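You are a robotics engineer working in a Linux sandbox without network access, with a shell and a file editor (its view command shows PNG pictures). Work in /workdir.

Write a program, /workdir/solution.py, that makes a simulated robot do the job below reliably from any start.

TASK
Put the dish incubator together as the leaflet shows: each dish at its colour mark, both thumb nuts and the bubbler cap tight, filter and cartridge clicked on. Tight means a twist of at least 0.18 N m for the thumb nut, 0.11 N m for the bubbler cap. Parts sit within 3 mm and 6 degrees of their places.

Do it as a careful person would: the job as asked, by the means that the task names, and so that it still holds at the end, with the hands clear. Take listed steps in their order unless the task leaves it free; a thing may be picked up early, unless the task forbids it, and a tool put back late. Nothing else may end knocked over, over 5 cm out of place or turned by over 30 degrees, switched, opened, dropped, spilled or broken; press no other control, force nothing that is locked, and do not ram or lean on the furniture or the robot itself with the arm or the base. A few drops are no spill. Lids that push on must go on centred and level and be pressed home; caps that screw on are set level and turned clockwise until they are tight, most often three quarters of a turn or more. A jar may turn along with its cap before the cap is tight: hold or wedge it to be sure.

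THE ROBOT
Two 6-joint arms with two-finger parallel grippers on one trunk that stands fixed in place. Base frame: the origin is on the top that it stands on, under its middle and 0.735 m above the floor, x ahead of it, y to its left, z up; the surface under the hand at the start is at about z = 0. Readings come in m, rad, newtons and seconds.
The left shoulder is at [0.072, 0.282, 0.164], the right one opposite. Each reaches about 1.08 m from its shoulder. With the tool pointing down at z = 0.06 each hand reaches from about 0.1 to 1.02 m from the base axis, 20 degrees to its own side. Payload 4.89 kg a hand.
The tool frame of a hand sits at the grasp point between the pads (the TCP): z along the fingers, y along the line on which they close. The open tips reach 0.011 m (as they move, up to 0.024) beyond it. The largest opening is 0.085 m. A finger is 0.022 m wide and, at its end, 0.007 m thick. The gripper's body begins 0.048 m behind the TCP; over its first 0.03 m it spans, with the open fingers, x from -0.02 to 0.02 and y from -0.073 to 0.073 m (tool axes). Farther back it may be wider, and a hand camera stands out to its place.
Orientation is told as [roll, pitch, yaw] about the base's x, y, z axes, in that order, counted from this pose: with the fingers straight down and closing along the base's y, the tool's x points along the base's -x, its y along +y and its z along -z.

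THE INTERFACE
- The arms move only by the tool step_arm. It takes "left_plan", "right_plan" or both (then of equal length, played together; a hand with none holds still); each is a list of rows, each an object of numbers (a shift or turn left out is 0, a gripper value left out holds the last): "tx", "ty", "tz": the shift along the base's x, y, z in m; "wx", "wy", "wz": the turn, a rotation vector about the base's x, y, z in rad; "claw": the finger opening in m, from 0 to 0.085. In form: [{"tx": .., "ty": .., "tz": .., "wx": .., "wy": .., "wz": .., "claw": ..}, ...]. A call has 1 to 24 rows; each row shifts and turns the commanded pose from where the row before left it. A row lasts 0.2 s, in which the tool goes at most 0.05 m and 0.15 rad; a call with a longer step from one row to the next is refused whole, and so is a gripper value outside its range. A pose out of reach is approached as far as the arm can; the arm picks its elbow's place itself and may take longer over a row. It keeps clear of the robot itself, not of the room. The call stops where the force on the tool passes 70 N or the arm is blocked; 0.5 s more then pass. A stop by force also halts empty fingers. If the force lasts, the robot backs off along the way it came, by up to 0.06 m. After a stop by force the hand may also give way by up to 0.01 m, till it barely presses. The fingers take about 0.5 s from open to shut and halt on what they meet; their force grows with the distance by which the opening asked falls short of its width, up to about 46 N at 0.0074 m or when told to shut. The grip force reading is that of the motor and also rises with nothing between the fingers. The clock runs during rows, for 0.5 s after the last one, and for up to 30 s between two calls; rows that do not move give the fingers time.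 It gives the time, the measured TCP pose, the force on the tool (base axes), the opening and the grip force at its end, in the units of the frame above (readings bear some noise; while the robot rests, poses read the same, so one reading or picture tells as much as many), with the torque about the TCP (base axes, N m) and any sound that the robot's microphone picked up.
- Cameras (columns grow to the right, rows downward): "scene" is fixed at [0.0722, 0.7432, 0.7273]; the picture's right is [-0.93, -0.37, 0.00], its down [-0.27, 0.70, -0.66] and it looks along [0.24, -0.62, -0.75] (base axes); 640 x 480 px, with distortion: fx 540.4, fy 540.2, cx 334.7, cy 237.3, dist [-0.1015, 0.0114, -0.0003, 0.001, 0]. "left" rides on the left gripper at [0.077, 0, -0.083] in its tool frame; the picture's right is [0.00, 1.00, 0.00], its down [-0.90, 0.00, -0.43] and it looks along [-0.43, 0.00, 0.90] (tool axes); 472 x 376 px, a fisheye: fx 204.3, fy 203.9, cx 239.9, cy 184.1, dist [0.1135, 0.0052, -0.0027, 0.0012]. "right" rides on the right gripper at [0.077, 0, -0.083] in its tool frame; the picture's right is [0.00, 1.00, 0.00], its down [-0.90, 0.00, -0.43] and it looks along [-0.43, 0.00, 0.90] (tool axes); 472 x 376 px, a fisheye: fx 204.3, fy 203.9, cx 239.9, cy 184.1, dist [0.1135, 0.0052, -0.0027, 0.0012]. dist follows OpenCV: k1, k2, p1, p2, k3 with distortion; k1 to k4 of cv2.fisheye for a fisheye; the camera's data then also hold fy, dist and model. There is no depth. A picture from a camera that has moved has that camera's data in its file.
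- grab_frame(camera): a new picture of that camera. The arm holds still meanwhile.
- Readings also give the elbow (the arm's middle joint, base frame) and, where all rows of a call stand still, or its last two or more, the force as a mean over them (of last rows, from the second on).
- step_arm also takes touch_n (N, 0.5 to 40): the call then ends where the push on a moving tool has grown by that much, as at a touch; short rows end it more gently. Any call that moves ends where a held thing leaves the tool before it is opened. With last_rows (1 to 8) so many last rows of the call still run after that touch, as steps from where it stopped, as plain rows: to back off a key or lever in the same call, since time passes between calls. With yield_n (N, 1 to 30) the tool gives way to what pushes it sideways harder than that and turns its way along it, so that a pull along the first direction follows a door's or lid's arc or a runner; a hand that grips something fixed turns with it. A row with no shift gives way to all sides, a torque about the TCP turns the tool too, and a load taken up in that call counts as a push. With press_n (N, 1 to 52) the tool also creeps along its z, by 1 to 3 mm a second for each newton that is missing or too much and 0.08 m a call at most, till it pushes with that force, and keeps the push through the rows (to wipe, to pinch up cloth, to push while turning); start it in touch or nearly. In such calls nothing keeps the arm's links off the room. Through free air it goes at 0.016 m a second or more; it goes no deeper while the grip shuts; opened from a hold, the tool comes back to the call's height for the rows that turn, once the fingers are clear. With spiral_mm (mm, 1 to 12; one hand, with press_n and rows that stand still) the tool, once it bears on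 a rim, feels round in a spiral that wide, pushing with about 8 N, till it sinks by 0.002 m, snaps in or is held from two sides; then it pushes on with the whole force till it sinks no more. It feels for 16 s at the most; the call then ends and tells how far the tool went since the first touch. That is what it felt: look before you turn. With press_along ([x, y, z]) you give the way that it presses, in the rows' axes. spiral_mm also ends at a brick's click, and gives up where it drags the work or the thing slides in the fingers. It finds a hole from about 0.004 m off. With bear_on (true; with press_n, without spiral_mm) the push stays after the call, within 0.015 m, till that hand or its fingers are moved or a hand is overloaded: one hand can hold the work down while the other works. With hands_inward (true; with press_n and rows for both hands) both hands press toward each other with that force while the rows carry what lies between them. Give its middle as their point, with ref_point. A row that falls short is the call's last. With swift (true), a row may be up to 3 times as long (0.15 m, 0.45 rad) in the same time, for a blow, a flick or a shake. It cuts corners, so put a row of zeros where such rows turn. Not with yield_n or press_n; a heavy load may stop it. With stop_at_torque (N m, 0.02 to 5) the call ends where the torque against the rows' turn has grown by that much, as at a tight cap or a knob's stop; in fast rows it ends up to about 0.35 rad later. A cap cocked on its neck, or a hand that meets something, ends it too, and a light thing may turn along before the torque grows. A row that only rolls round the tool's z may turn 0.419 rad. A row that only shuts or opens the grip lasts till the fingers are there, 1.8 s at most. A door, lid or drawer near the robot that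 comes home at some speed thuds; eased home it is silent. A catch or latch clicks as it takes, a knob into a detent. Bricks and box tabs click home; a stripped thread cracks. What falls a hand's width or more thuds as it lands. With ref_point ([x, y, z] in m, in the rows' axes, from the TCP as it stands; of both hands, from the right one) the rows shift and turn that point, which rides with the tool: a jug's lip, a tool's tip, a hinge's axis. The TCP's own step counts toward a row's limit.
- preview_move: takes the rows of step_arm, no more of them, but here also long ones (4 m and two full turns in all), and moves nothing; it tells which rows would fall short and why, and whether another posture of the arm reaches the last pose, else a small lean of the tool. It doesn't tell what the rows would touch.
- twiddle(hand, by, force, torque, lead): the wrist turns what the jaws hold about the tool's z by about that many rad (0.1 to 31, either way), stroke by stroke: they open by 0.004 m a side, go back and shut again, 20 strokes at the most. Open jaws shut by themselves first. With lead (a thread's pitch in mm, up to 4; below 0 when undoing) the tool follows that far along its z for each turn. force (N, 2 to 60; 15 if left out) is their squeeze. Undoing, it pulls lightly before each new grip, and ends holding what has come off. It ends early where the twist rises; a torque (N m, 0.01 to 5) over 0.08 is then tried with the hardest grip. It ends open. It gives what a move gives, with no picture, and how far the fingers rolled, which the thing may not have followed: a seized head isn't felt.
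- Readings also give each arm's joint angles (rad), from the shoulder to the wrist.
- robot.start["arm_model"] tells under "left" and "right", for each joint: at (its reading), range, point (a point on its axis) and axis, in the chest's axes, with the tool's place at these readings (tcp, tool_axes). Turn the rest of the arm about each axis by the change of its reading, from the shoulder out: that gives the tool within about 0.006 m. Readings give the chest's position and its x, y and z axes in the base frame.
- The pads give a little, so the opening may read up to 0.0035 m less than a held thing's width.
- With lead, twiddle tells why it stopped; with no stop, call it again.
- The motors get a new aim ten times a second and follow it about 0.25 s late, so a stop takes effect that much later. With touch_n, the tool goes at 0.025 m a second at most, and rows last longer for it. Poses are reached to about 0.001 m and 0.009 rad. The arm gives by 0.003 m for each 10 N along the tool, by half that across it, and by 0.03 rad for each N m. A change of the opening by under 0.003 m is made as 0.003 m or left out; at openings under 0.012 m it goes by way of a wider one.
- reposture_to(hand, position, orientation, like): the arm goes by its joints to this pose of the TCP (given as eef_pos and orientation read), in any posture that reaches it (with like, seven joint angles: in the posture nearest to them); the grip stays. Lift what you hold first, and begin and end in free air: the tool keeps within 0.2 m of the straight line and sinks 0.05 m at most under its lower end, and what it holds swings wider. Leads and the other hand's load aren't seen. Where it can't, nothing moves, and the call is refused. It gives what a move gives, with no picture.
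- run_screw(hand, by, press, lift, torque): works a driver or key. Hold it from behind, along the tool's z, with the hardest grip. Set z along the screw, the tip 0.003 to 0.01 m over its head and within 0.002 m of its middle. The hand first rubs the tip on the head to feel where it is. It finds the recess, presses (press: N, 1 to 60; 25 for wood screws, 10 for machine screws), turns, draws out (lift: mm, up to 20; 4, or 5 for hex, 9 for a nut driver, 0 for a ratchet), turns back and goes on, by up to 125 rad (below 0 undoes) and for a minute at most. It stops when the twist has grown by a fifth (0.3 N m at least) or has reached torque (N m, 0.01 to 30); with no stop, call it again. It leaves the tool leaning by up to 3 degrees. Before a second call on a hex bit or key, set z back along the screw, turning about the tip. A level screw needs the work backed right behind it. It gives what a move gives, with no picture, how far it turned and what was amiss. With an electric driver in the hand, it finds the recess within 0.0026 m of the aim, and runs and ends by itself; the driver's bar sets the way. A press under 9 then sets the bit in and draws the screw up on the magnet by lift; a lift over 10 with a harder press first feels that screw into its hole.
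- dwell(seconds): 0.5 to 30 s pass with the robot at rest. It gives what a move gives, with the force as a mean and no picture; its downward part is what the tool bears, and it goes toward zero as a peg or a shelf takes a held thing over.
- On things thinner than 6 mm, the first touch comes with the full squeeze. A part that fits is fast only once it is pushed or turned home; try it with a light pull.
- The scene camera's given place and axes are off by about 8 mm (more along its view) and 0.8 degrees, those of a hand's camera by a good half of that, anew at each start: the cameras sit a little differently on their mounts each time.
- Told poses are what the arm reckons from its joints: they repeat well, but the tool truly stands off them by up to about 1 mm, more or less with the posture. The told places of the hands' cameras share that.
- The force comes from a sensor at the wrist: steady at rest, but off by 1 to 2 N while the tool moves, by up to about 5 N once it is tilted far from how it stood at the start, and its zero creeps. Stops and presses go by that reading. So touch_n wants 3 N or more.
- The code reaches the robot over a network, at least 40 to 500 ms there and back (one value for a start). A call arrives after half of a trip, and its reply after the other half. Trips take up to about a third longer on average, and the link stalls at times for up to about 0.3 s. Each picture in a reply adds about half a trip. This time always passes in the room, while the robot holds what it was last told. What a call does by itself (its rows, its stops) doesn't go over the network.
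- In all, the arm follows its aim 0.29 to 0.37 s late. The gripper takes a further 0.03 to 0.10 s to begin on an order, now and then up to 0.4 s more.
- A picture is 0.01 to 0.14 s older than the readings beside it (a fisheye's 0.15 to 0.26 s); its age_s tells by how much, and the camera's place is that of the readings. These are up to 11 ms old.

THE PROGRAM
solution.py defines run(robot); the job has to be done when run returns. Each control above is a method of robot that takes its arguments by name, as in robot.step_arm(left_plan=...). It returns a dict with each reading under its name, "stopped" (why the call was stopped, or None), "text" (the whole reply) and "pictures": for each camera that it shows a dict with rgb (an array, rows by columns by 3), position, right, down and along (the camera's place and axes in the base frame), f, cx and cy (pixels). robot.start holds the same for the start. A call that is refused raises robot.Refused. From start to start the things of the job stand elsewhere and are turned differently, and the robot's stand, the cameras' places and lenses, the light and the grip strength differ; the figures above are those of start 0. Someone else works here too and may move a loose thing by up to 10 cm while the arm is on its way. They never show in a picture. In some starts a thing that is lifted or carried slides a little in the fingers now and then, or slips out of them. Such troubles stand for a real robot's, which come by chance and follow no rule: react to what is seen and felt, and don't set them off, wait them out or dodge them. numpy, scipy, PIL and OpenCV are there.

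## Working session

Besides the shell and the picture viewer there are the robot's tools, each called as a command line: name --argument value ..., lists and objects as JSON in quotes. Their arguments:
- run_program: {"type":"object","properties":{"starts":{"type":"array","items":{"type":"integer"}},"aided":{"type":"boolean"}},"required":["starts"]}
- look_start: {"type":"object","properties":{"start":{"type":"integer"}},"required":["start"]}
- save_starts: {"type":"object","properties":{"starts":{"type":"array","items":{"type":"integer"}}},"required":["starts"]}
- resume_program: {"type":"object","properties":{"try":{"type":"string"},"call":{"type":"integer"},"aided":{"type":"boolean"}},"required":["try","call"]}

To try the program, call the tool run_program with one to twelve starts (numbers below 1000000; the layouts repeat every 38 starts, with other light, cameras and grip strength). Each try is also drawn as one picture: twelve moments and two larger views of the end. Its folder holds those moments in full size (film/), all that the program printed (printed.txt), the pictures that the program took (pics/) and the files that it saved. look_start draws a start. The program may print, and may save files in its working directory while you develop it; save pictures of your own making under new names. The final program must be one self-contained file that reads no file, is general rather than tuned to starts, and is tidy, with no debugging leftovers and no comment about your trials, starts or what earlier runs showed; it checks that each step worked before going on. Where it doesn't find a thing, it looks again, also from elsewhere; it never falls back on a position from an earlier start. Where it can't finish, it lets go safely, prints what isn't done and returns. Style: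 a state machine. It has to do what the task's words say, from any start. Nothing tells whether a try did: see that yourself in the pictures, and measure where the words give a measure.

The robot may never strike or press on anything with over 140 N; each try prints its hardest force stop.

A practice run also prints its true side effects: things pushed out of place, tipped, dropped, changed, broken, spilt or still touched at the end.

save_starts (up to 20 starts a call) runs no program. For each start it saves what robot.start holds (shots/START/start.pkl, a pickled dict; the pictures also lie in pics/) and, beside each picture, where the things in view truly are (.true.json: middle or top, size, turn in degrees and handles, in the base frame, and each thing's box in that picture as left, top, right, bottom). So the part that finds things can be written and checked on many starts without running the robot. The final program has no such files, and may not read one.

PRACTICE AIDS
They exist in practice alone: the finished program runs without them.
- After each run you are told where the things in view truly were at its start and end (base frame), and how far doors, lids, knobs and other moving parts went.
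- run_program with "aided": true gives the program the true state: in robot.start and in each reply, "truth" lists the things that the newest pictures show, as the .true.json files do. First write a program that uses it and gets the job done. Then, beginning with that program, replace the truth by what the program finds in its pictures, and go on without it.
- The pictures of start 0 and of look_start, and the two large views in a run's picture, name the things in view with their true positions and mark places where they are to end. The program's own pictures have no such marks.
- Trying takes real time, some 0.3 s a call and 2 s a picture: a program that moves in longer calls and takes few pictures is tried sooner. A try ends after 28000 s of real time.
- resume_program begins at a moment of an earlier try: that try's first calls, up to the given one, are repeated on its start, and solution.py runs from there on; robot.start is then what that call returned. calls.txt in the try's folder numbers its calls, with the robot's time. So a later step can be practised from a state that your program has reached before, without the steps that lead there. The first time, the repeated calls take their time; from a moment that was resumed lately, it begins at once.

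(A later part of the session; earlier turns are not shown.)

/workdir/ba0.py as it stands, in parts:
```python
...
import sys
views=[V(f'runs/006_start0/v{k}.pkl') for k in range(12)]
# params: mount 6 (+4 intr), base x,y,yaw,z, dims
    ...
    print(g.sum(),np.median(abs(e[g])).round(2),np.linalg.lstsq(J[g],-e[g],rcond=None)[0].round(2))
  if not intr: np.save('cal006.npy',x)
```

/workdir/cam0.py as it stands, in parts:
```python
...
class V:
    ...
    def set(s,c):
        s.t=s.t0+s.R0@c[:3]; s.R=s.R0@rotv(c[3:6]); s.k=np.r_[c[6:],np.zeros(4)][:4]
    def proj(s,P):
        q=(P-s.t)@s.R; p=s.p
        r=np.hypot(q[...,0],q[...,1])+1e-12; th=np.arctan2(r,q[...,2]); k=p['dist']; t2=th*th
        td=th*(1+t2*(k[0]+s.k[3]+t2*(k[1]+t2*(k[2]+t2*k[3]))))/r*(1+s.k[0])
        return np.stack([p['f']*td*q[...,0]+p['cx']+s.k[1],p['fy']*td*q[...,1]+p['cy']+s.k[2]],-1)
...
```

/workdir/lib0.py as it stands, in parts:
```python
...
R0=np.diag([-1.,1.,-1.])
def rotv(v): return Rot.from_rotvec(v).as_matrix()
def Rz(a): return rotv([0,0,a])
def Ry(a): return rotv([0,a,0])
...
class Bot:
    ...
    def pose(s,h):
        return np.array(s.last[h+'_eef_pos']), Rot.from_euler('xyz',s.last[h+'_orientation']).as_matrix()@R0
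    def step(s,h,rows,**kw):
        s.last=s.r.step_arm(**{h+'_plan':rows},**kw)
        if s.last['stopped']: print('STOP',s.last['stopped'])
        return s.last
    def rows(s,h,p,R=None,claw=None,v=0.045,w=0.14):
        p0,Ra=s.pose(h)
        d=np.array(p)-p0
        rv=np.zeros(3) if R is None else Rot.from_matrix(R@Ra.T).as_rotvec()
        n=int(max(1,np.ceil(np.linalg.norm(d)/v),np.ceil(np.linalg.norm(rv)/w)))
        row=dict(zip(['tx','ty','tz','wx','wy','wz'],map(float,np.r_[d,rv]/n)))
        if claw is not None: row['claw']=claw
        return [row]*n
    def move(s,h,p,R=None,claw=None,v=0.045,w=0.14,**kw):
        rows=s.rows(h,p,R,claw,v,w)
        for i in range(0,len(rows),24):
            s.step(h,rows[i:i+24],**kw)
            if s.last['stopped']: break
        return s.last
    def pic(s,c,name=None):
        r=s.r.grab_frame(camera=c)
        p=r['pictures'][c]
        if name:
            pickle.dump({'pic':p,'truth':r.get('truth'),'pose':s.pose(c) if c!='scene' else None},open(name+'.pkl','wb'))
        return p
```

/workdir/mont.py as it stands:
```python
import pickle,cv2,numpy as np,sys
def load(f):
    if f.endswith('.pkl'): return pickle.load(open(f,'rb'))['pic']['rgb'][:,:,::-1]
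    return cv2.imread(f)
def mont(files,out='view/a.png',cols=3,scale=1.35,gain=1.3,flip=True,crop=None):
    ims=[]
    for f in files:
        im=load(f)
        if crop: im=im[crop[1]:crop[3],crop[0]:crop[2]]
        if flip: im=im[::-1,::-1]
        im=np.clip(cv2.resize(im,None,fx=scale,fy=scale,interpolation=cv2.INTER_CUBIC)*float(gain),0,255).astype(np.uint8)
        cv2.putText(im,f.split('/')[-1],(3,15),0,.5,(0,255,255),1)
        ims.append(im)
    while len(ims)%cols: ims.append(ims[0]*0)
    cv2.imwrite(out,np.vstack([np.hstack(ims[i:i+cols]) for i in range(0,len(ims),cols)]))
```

```bash
cd /workdir; cut -c1-700 runs/007_start2/printed.txt; python3 -c "
from mont import *
mont([f'runs/007_start2/r{k}.pkl' for k in range(3)],scale=1,gain=1)
"
```

```text
{'stopped': None, 'text': 'every row is in reach', 'every row is in reach': '', 'pictures': {}}
{'stopped': None, 'text': "right hand would fall short: row 1 (row 1: the arm would meet the robot's body; short by 0.139 m and 0.0 rad; no clear posture reaches the last pose from here)", 'right hand would fall short': "row 1 (row 1: the arm would meet the robot's body; short by 0.139 m and 0.0 rad; no clear posture reaches the last pose from here)", 'pictures': {}}
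{'stopped': None, 'text': 'right hand would fall short: row 1 (row 1: joint 6 at its end (1 is at the shoulder); short by 0.002 m and 0.07 rad; another posture of the arm reaches the last pose)', 'right hand would fall short': 'row 1 (row 1: joint 6 at its end (1 is at the shoulder); short by 0.002 m and 0.07 rad; another posture of the arm reaches the last pose)', 'pictures': {}}
{'stopped': None, 'text': 'every row is in reach', 'every row is in reach': '', 'pictures': {}}
-30 0 right hand would fall short: row 13, 14, 15, 16, 17, 18, 19, 20, 21, 22 (row 13: the arm would meet the robot's body; short by 0.004 m and 0.0 rad; no clear posture reaches the last pose from here)
-30 60 right hand would fall short: row 13, 14, 15, 16, 17, 18, 19, 20, 21, 22 (row 13: the arm would meet the robot's body; short by 0.004 m and 0.0 rad; no clear posture reaches the last pose from here)
-30 90 right hand would fall short: row 13, 14, 15, 16, 17, 18, 19, 20, 21, 22 (row 13: the arm would meet the robot's body; short by 0.004 m and 0.0 rad; no clear posture reaches the last pose from here)
-30 -60 right hand would fall short: row 13, 14, 15, 16, 17, 18, 19, 20, 21, 22 (row 13: the arm would meet the robot's body; short by 0.005 m and 0.0 rad; no clear posture reaches the last pose from here)
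-30 -90 right hand would fall short: row 13, 14, 15, 16, 17, 18, 19, 20, 21, 22 (row 13: the arm would meet the robot's body; short by 0.005 m and 0.0 rad; no clear posture reaches the last pose from here)
-30 170 right hand would fall short: row 13, 14, 15, 16, 17, 18, 19, 20, 21, 22 (row 13: the arm would meet the robot's body; short by 0.005 m and 0.0 rad; no clear posture reaches the last pose from here)
0 0 right hand would fall short: row 13, 14, 15, 16, 17, 18, 19, 20, 21, 22 (row 13: the arm would meet the robot's body; short by 0.004 m and 0.0 rad; no clear posture reaches the last pose from here)
0 60 right hand would fall short: row 13, 14, 15, 16, 17, 18, 19, 20, 21, 22 (row 13: the arm would meet the robot's body; short by 0.004 m and 0.0 rad; no clear posture reaches the last pose from here)
0 90 right hand would fall short: row 13, 14, 15, 16, 17, 18, 19, 20, 21, 22 (row 13: the arm would meet the robot's body; short by 0.004 m and 0.0 rad; no clear posture reaches the last pose from here)
0 -60 right hand would fall short: row 13, 14, 15, 16, 17, 18, 19, 20, 21, 22 (row 13: the arm would meet the robot's body; short by 0.005 m and 0.0 rad; no clear posture reaches the last pose from here)
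0 -90 right hand would fall short: row 13, 14, 15, 16, 17, 18, 19, 20, 21, 22 (row 13: the arm would meet the robot's body; short by 0.005 m and 0.0 rad; no clear posture reaches the last pose from here)
0 170 right hand would fall short: row 13, 14, 15, 16, 17, 18, 19, 20, 21, 22 (row 13: the arm would meet the robot's body; short by 0.005 m and 0.0 rad; no clear posture reaches the last pose from here)
40 0 right hand would fall short: row 13, 14, 15, 16, 17, 18, 19, 20, 21, 22 (row 13: the arm would meet the robot's body; short by 0.004 m and 0.0 rad; no clear posture reaches the last pose from here)
40 60 right hand would fall short: row 14, 15, 16, 17, 18, 19, 20, 21, 22 (row 14: the arm would meet the robot's body; short by 0.018 m and 0.0 rad; no clear posture reaches the last pose from here)
40 90 right hand would fall short: row 13, 14, 15, 16, 17, 18, 19, 20, 21, 22 (row 13: the arm would meet the robot's body; short by 0.004 m and 0.0 rad; no clear posture reaches the last pose from here)
40 -60 right hand would fall short: row 13, 14, 15, 16, 17, 18, 19, 20, 21, 22 (row 13: the arm would meet the robot's body; short by 0.005 m and 0.0 rad; no clear posture reaches the last pose from here)
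40 -90 right hand would fall short: row 13, 14, 15, 16, 17, 18, 19, 20, 21, 22 (row 13: the arm would meet the robot's body; short by 0.005 m and 0.0 rad; no clear posture reaches the last pose from here)
40 170 right hand would fall short: row 13, 14, 15, 16, 17, 18, 19, 20, 21, 22 (row 13: the arm would meet the robot's body; short by 0.005 m and 0.0 rad; no clear posture reaches the last pose from here)
```

View /workdir/view/a.png

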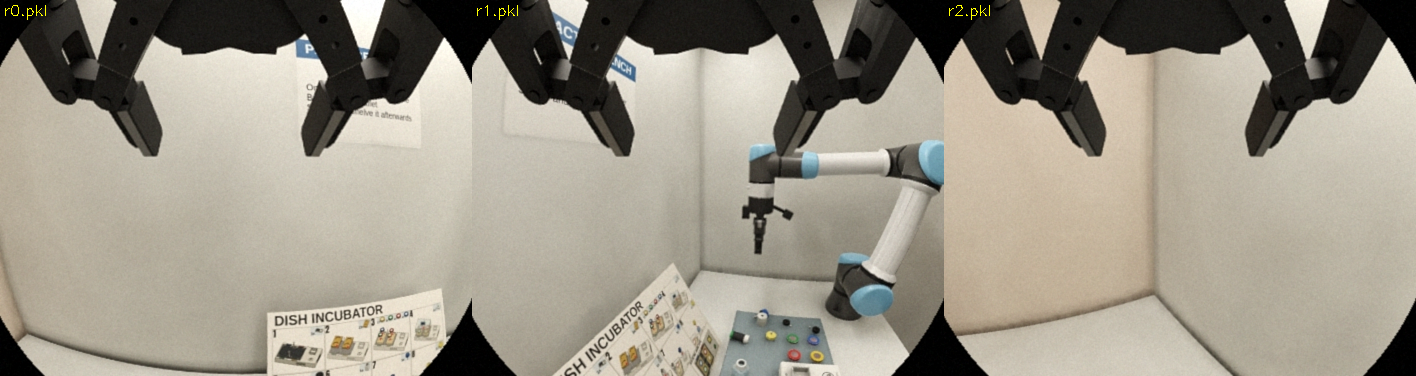

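```bash
cd /workdir; cat > exp5.py <<'E'
import re
def run(robot):
    b=Bot(robot)
    b.move('left',[0.40,0.40,0.55])
    b.move('right',[0.50,-0.35,0.30])
    def prev(h,via):
        p0,Ra=b.pose(h); rows=[]
        for q,Q in via:
            rows.append(dict(zip(['tx','ty','tz','wx','wy','wz'],map(float,np.r_[np.array(q)-p0,Rot.from_matrix(Q@Ra.T).as_rotvec()]))));p0,Ra=np.array(q),Q
        return robot.preview_move(**{h+'_plan':rows})
    out=[]
    for z in (0.035,0.12,0.22,0.4):
      for lean,laz in [(0,0)]+[(l,a) for l in (20,45) for a in range(0,360,45)]:
        for yaw in (0,180) if z<0.1 else (0,):
          a=np.radians(laz); R=rotv(np.radians(lean)*np.array([-np.sin(a),np.cos(a),0]))@Rz(np.radians(yaw*0.5))@R0
          far=np.array([0.06+0.46,-0.42,z]); d=np.array([-0.4,0,0])
          r=prev('right',[(far,R),(far+d,R)])
          m=re.search(r'row (\d): (.*?); short by ([\d.]+) m',r['text'])
          out.append((z,lean,laz,yaw,m.groups() if m else None,R))
    pickle.dump(out,open('reach.pkl','wb'))
    b.move('right',[0.42,-0.4,0.30])
    b.move('left',[0.52,0.03,0.66],Ry(-1.2)@R0); b.step('left',[{}]); b.pic('left','r0')
E
cat lib0.py exp5.py > solution.py
```

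```text
(no output)
```

run_program --starts '[2]'

```text
start 2: the program ran to its end; ended at 13 s after 91 calls; force stops 0; side effects: none; picture: runs/008_start2/film.png
truly, at the start (base frame, m): dish plate middle [0.41, 0.122, 0.015], turned 99.0 degrees; dish plate middle [0.262, 0.384, 0.015], turned 43.0 degrees; blue culture dish middle [0.222, -0.224, 0.015], turned -90.0 degrees; red culture dish middle [0.288, -0.159, 0.015], turned -90.0 degrees; green culture dish middle [0.287, -0.224, 0.015], turned -90.0 degrees; yellow culture dish middle [0.223, -0.159, 0.015], turned -90.0 degrees; chamber cover middle [0.424, 0.373, 0.037], turned 107.0 degrees; humidifier bottle middle [0.431, -0.062, 0.042], turned -37.0 degrees; thumb nut middle [0.205, -0.273, 0.015], turned 88.0 degrees; thumb nut middle [0.301, -0.301, 0.015], turned 35.0 degrees; bubbler cap middle [0.39, -0.318, 0.025], turned -56.0 degrees; gas filter middle [0.355, -0.225, 0.024], turned -90.0 degrees; carbon cartridge middle [0.451, -0.202, 0.021], turned -87.0 degrees; incubator leaflet middle [0.599, 0.028, 0.133], turned -90.0 degrees; incubator kit board middle [0.329, 0.031, 0.023], turned -90.0 degrees
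truly, at the end (base frame, m): dish plate middle [0.41, 0.122, 0.015], turned 99.0 degrees; dish plate middle [0.262, 0.384, 0.015], turned 43.0 degrees; blue culture dish middle [0.222, -0.224, 0.015], turned -90.0 degrees; red culture dish middle [0.288, -0.159, 0.015], turned -90.0 degrees; green culture dish middle [0.287, -0.224, 0.015], turned -90.0 degrees; yellow culture dish middle [0.223, -0.159, 0.015], turned -90.0 degrees; chamber cover middle [0.424, 0.373, 0.037], turned 107.0 degrees; humidifier bottle middle [0.431, -0.062, 0.042], turned -37.0 degrees; thumb nut middle [0.205, -0.273, 0.015], turned 88.0 degrees; thumb nut middle [0.301, -0.301, 0.015], turned 35.0 degrees; bubbler cap middle [0.39, -0.318, 0.025], turned -56.0 degrees; gas filter middle [0.355, -0.225, 0.024], turned -90.0 degrees; carbon cartridge middle [0.451, -0.202, 0.021], turned -87.0 degrees
```

```bash
cd /workdir; cat > reach.py <<'E'
import pickle,numpy as np
for z,lean,laz,yaw,m,R in pickle.load(open('runs/008_start2/reach.pkl','rb')):
    if m is None or m[0]!='2': print(z,lean,laz,yaw,m);continue
    p=np.array([0.06+float(m[2]),0,z]);W=p-0.242*R[:,2];rho=np.hypot(*W[:2])
    q=np.arctan2(W[1],W[0])-np.arcsin(min(1,.134/rho));er=np.array([np.cos(q),np.sin(q),0]);el=np.array([-np.sin(q),np.cos(q),0])
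    o=np.cross(R[:,2],el);o/=np.linalg.norm(o);W1=W-0.1*o
    print(z,lean,laz,yaw,m[1][-12:],'p%.3f rhoW %.3f rW %.3f zW %.3f w1 (%.3f %.3f) d %.3f pan %.2f'%(p[0],rho,W@er,W[2],W1@er,W1[2],np.hypot(W1@er,W1[2]-.164),q)) if yaw==0 and (lean!=20 or laz%90==0) else None
E
python3 reach.py; python3 -c "
from mont import *
mont([f'runs/008_start2/r0.pkl'],cols=1,scale=1.6,gain=1)
"
```

```text
0.035 0 0 0 robot's body p0.244 rhoW 0.244 rW 0.204 zW 0.277 w1 (0.104 0.277) d 0.154 pan -0.58
0.035 20 0 0 robot's body p0.148 rhoW 0.231 rW 0.188 zW 0.262 w1 (0.092 0.291) d 0.157 pan -0.62
0.035 20 90 0 robot's body p0.244 rhoW 0.258 rW 0.220 zW 0.262 w1 (0.120 0.254) d 0.151 pan -0.22
0.035 20 180 0 robot's body p0.346 rhoW 0.263 rW 0.227 zW 0.262 w1 (0.131 0.233) d 0.148 pan -0.53
0.035 20 270 0 robot's body p0.210 rhoW 0.226 rW 0.182 zW 0.262 w1 (0.086 0.292) d 0.154 pan -1.01
0.035 45 0 0 robot's body p0.105 rhoW 0.276 rW 0.241 zW 0.206 w1 (0.166 0.272) d 0.198 pan -0.51
0.035 45 45 0 robot's body p0.105 rhoW 0.256 rW 0.219 zW 0.206 w1 (0.135 0.261) d 0.167 pan -0.06
0.035 45 90 0 robot's body p0.213 rhoW 0.273 rW 0.238 zW 0.206 w1 (0.139 0.222) d 0.151 pan 0.16
0.035 45 135 0 robot's body p0.354 rhoW 0.263 rW 0.226 zW 0.206 w1 (0.146 0.146) d 0.147 pan -0.06
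0.035 45 180 0 robot's body p0.430 rhoW 0.259 rW 0.222 zW 0.206 w1 (0.146 0.141) d 0.147 pan -0.54
0.035 45 225 0 robot's body p0.366 rhoW 0.273 rW 0.238 zW 0.206 w1 (0.140 0.224) d 0.152 pan -0.97
0.035 45 270 0 robot's body p0.210 rhoW 0.271 rW 0.235 zW 0.206 w1 (0.162 0.274) d 0.196 pan -1.20
0.035 45 315 0 robot's body p0.141 rhoW 0.289 rW 0.256 zW 0.206 w1 (0.185 0.277) d 0.216 pan -0.92
0.12 0 0 0 robot's body p0.202 rhoW 0.202 rW 0.151 zW 0.362 w1 (0.051 0.362) d 0.205 pan -0.73
0.12 20 0 0 robot's body p0.155 rhoW 0.238 rW 0.196 zW 0.347 w1 (0.101 0.376) d 0.235 pan -0.60
0.12 20 90 0 robot's body p0.174 rhoW 0.193 rW 0.138 zW 0.347 w1 (0.039 0.336) d 0.176 pan -0.33
0.12 20 180 0 robot's body p0.277 rhoW 0.194 rW 0.141 zW 0.347 w1 (0.044 0.322) d 0.164 pan -0.76
0.12 20 270 0 robot's body p0.212 rhoW 0.228 rW 0.184 zW 0.347 w1 (0.088 0.377) d 0.230 pan -1.00
0.12 45 0 0 robot's body p0.119 rhoW 0.290 rW 0.257 zW 0.291 w1 (0.183 0.357) d 0.266 pan -0.48
0.12 45 45 0 robot's body p0.096 rhoW 0.248 rW 0.209 zW 0.291 w1 (0.126 0.346) d 0.222 pan -0.06
0.12 45 90 0 robot's body p0.157 rhoW 0.232 rW 0.190 zW 0.291 w1 (0.092 0.312) d 0.174 pan 0.21
0.12 45 135 0 robot's body p0.345 rhoW 0.255 rW 0.216 zW 0.291 w1 (0.136 0.231) d 0.152 pan -0.06
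0.12 45 180 0 robot's body p0.426 rhoW 0.255 rW 0.217 zW 0.291 w1 (0.141 0.226) d 0.154 pan -0.55
0.12 45 225 0 robot's body p0.310 rhoW 0.224 rW 0.180 zW 0.291 w1 (0.088 0.329) d 0.187 pan -1.21
0.12 45 270 0 robot's body p0.221 rhoW 0.280 rW 0.245 zW 0.291 w1 (0.172 0.359) d 0.259 pan -1.16
0.12 45 315 0 robot's body p0.177 rhoW 0.322 rW 0.292 zW 0.291 w1 (0.222 0.362) d 0.297 pan -0.82
0.22 0 0 0 robot's body p0.202 rhoW 0.202 rW 0.151 zW 0.462 w1 (0.051 0.462) d 0.302 pan -0.73
0.22 20 0 0 robot's body p0.135 rhoW 0.218 rW 0.172 zW 0.447 w1 (0.076 0.475) d 0.320 pan -0.66
0.22 20 90 0 robot's body p0.124 rhoW 0.149 rW 0.065 zW 0.447 w1 (-0.033 0.429) d 0.267 pan -0.53
0.22 20 180 0 robot's body p0.285 rhoW 0.202 rW 0.151 zW 0.447 w1 (0.055 0.421) d 0.263 pan -0.72
0.22 20 270 0 robot's body p0.190 rhoW 0.207 rW 0.158 zW 0.447 w1 (0.063 0.478) d 0.321 pan -1.11
0.22 45 0 0 robot's body p0.093 rhoW 0.264 rW 0.228 zW 0.391 w1 (0.152 0.456) d 0.329 pan -0.53
0.22 45 45 0 robot's body p0.102 rhoW 0.254 rW 0.215 zW 0.391 w1 (0.132 0.446) d 0.312 pan -0.06
0.22 45 90 0 robot's body p0.088 rhoW 0.192 rW 0.138 zW 0.391 w1 (0.043 0.422) d 0.261 pan 0.33
0.22 45 135 0 robot's body p0.187 rhoW 0.138 rW 0.032 zW 0.391 w1 (-0.043 0.326) d 0.167 pan -0.26
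0.22 45 180 0 robot's body p0.358 rhoW 0.187 rW 0.130 zW 0.391 w1 (0.048 0.334) d 0.177 pan -0.80
0.22 45 225 0 robot's body p0.266 rhoW 0.189 rW 0.133 zW 0.391 w1 (0.049 0.445) d 0.285 pan -1.48
0.22 45 270 0 robot's body p0.199 rhoW 0.262 rW 0.226 zW 0.391 w1 (0.153 0.460) d 0.333 pan -1.25
0.22 45 315 0 robot's body p0.144 rhoW 0.291 rW 0.259 zW 0.391 w1 (0.188 0.462) d 0.352 pan -0.91
0.4 0 0 0 robot's body p0.148 rhoW 0.148 rW 0.063 zW 0.642 w1 (-0.037 0.642) d 0.479 pan -1.13
0.4 20 0 0 robot's body p0.065 rhoW 0.148 rW 0.062 zW 0.627 w1 (-0.037 0.643) d 0.480 pan -1.14
0.4 20 90 0 this posture p0.110 rhoW 0.138 rW 0.032 zW 0.627 w1 (-0.066 0.605) d 0.446 pan -0.69
0.4 20 180 0 robot's body p0.251 rhoW 0.168 rW 0.102 zW 0.627 w1 (0.004 0.606) d 0.442 pan -0.92
0.4 20 270 0 this posture p0.105 rhoW 0.134 rW 0.000 zW 0.627 w1 (-0.096 0.655) d 0.500 pan -2.24
0.4 20 315 0 None
0.4 45 0 0 None
0.4 45 45 0 None
0.4 45 90 0 None
0.4 45 135 0 this posture p0.174 rhoW 0.132 rW 0.000 zW 0.571 w1 (-0.073 0.503) d 0.347 pan -0.41
0.4 45 180 0 robot's body p0.359 rhoW 0.188 rW 0.132 zW 0.571 w1 (0.050 0.514) d 0.353 pan -0.79
0.4 45 225 0 this posture p0.174 rhoW 0.132 rW 0.000 zW 0.571 w1 (-0.073 0.639) d 0.481 pan -2.73
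0.4 45 270 0 None
0.4 45 315 0 None
```

View /workdir/view/a.png

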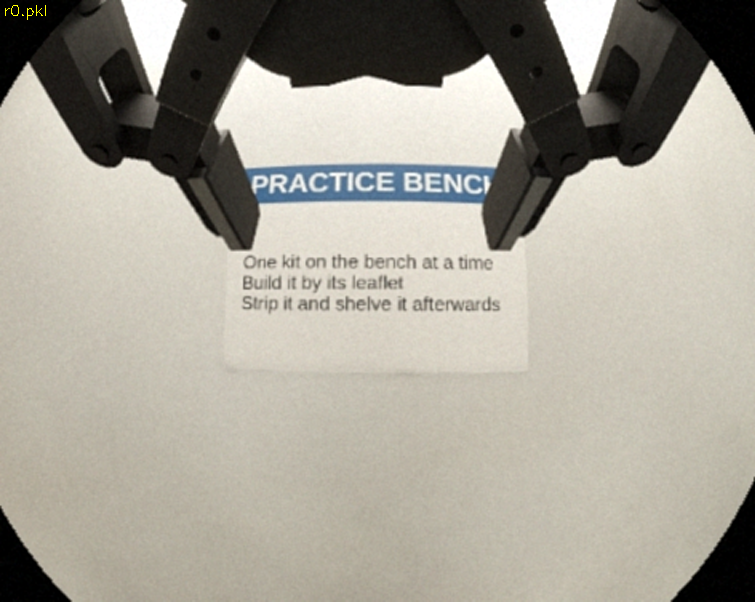

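```bash
cd /workdir
mkdir -p src; cat > src/p1_shapes.py <<'E'
"""Put the dish incubator together, in the leaflet's order.

Every part is a small model of boxes and cylinders. The same models are fitted to the
hand cameras' pictures and are used to plan grasps and paths that touch nothing else.
Poses are 4 x 4 matrices in the robot's base frame; lengths are in metres.
"""
import itertools

import cv2
import numpy as np
from scipy.spatial.transform import Rotation

MM = 0.001
DEG = np.pi / 180
X, Y, Z = np.eye(3)


# ---------------------------------------------------------------- poses

def turn(vector):
    return Rotation.from_rotvec(vector).as_matrix()


def rotvec(matrix):
    return Rotation.from_matrix(matrix).as_rotvec()


def rigid(position=(0, 0, 0), rotation=np.eye(3)):
    pose = np.eye(4)
    pose[:3, :3], pose[:3, 3] = rotation, position
    return pose


def inverse(pose):
    return rigid(-pose[:3, 3] @ pose[:3, :3], pose[:3, :3].T)


def carry(pose, points):
    return np.asarray(points) @ pose[:3, :3].T + pose[:3, 3]


def shifted(pose, shift):
    return rigid(pose[:3, 3] + shift, pose[:3, :3])


def length(vectors):
    return np.linalg.norm(vectors, axis=-1)


def unit(vectors):
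    return vectors / (length(vectors)[..., None] + 1e-12)


def wrap(angle, period=2 * np.pi):
    return (angle + period / 2) % period - period / 2


def angle_between(a, b):
    return np.arccos(np.clip(a @ b, -1, 1))


def shortest_turn(a, b):
    """The rotation vector that takes unit vector a to unit vector b."""
    return unit(np.cross(a, b)) * angle_between(a, b)


def heading(pose):
    return np.arctan2(pose[1, 0], pose[0, 0])


def tilt(pose):
    return angle_between(pose[:3, 2], Z)


def circle(count):
    angles = (np.arange(count) + 0.5) * 2 * np.pi / count
    return np.c_[np.cos(angles), np.sin(angles), np.zeros(count)]


def spread(half, spacing):
    """Evenly spaced points inside -half..half."""
    count = max(1, round(2 * half / spacing))
    return ((np.arange(count) + 0.5) / count * 2 - 1) * half


# ---------------------------------------------------------------- shapes

class Solid:
    """An upright cylinder (size: its radius) or box (size: two half widths), given in mm.

    holes lists round openings in its end faces as (radius, y, +1 top or -1 bottom).
    """

    def __init__(self, paint, size, low, high, at=(0, 0), holes=()):
        self.paint = paint
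        self.round = np.isscalar(size)
        self.half = np.array([*np.broadcast_to(size, 2), (high - low) / 2]) * MM
        self.centre = np.array([*at, (low + high) / 2]) * MM
        self.holes = [(radius * MM, y * MM, side) for radius, y, side in holes]
        self.rims = None

    def distance(self, points):
        offset = np.abs(points - self.centre)
        if self.round:
            gaps = np.stack([length(offset[..., :2]) - self.half[0], offset[..., 2] - self.half[2]], -1)
        else:
            gaps = offset - self.half
        return length(np.maximum(gaps, 0)) + np.minimum(gaps.max(-1), 0)

    def hides(self, points, eye):
        """Which points have this solid between them and the eye."""
        start, ray = points - self.centre, eye - points + 1e-9
        near, far = (-self.half - start) / ray, (self.half - start) / ray
        enter, leave = np.minimum(near, far).max(1), np.maximum(near, far).min(1)
        if self.round:
            a, b = (ray[:, :2] ** 2).sum(1), (start[:, :2] * ray[:, :2]).sum(1)
            root = np.sqrt(np.maximum(b * b - a * ((start[:, :2] ** 2).sum(1) - self.half[0] ** 2), 0))
            enter, leave = np.maximum(enter, (-b - root) / a), np.minimum(leave, (-b + root) / a)
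        return np.maximum(enter, 0) < np.minimum(leave, 1)

    def skin(self, spacing):
        """Points on the surface, and their normals."""
        points, normals = [], []
        for axis, side in itertools.product([2] if self.round else range(3), (-1, 1)):
            ranges = [[side * h] if i == axis else spread(h, spacing) for i, h in enumerate(self.half)]
            face = np.array(list(itertools.product(*ranges)))
            if self.round:
                face = face[length(face[:, :2]) < self.half[0]]
            for radius, y, hole_side in self.holes:
                if axis == 2 and side == hole_side:
                    face = face[length(face[:, :2] - (0, y)) > radius]
            points.append(face)
            normals.append(np.tile(side * np.eye(3)[axis], (len(face), 1)))
        if self.round:
            radial = circle(max(8, round(2 * np.pi * self.half[0] / spacing)))
            for height in spread(self.half[2], spacing):
                points.append(radial * self.half[0] + height * Z)
                normals.append(radial)
        return np.vstack(points) + self.centre, np.vstack(normals)

    def sharp_edges(self):
        """Rows of (point, normal of one face, normal of the other, is a hole's rim)."""
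        rows = []
        spacing = np.clip(self.half.max() / 7, 2 * MM, 4 * MM)

        def ring(radius, y, side, hole):
            for radial in circle(max(8, round(2 * np.pi * radius / spacing))):
                point = radial * radius + (0, y, side * self.half[2])
                rows.append([*point, *side * Z, *(-radial if hole else radial), hole])

        for radius, y, side in self.holes:
            ring(radius, y, side, True)
        if self.round:
            for side in (-1, 1):
                ring(self.half[0], 0, side, False)
        else:
            for (i, j, k), a, b in itertools.product([(2, 0, 1), (2, 1, 0), (0, 1, 2)], (-1, 1), (-1, 1)):
                first, second = a * np.eye(3)[i], b * np.eye(3)[j]
                for along in spread(self.half[k] * 0.85, spacing):
                    rows.append([*(first + second) * self.half + along * np.eye(3)[k], *first, *second, False])
        return np.array(rows)

    def edges(self, eye):
        """Edge points facing the eye: place, tangent, outward way and whether inside the outline."""
        if self.rims is None:
            self.rims = self.sharp_edges()
        points, first, second, hole = self.rims[:, :3], self.rims[:, 3:6], self.rims[:, 6:9], self.rims[:, 9] > 0
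        eye = eye - self.centre
        sees_first, sees_second = ((eye - points) * first).sum(1) > 0, ((eye - points) * second).sum(1) > 0
        seen = sees_first | (sees_second & ~hole)
        crease = sees_first & sees_second & ~hole
        outward = np.where((hole | crease)[:, None], second, first + second)
        rows = np.c_[points, np.cross(first, second), outward, crease][seen]
        if self.round and length(eye[:2]) > 1.5 * self.half[0]:
            for side in (-1, 1):
                radial = turn(side * np.arccos(self.half[0] / length(eye[:2])) * Z) @ unit(eye * (1, 1, 0))
                line = [[*radial * self.half[0] + height * Z, *Z, *radial, False]
                        for height in spread(self.half[2], 2 * MM)]
                rows = np.vstack([rows, line])
        rows[:, :3] += self.centre
        return rows
E
cat > meas.py <<'E'
import sys; sys.path.insert(0,'src')
from p1_shapes import *
from cam0 import V
cal=np.load('cal006.npy')
def view(k):
    v=V(f'runs/006_start0/v{k}.pkl'); v.set(cal[:10]); return v
def overlay(v,solids,pose,size=70,zoom=6,centre=None):
    eye=carry(inverse(pose),v.t); pts=[]
    for s in solids:
        e=s.edges(eye); h=np.zeros(len(e),bool)
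        for o in solids:
            if o is not s: h|=o.hides(e[:,:3]+unit(e[:,6:9])*2e-4,eye)
        pts.append(e[~h,:3])
    uv=v.proj(carry(pose,np.vstack(pts)))
    c=np.round((uv.min(0)+uv.max(0))/2 if centre is None else v.proj(carry(pose,centre))).astype(int)
    M=np.array([[zoom,0,-(c[0]-size/2)*zoom],[0,zoom,-(c[1]-size/2)*zoom]],float)
    im=cv2.warpAffine(v.p['rgb'][:,:,::-1],M,(int(size*zoom),)*2,flags=cv2.INTER_CUBIC)
    im=np.clip(255*(im/200.)**0.8,0,255).astype(np.uint8)
    for p in uv@M[:,:2].T+M[:,2]: cv2.circle(im,(int(p[0]*4),int(p[1]*4)),5,(255,0,255),-1,cv2.LINE_AA,2)
    return im[::-1,::-1]
def sheet(ims,cols=4,out='view/a.png'):
    ims=[cv2.resize(i,(420,420)) for i in ims]
    while len(ims)%cols: ims.append(ims[0]*0)
    cv2.imwrite(out,np.vstack([np.hstack(ims[i:i+cols]) for i in range(0,len(ims),cols)]))
BASE=rigid([cal[10],cal[11],0.048],turn(Z*cal[12]))
def lying(c,yaw,h): 
    R=turn(Z*yaw*DEG)@turn(Y*np.pi/2); return rigid(np.array(c)-R[:,2]*h/2,R)
E
cat > m1.py <<'E'
from meas import *
ims=[]
studs=[Solid('w',3,0,54,(u,50)) for u in(-44,44)]
sock=[Solid('w',(22.5,22.5),0,20,(32,-92))]
nip=[Solid('w',3.5,0,12,(-40,-100))]
guides=[Solid('w',(1.5,8),0,4,(su*55.5,c+sv*24.5)) for su in(-1,1) for sv in (-1,1) for c in (7,93)]+[Solid('w',(8,1.5),0,4,(su*48.5,c+sv*31.5)) for su in(-1,1) for sv in (-1,1) for c in (7,93)]
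for k in (4,9,11,5): ims.append(overlay(view(k),studs+guides,BASE,110,4,centre=[-.044,.05,.02]))
for k in (3,9,11,6): ims.append(overlay(view(k),sock,BASE,90,5))
for k in (3,9,11,6): ims.append(overlay(view(k),nip,BASE,45,10))
sheet(ims)
E
python3 m1.py
```

```text
(no output)
```

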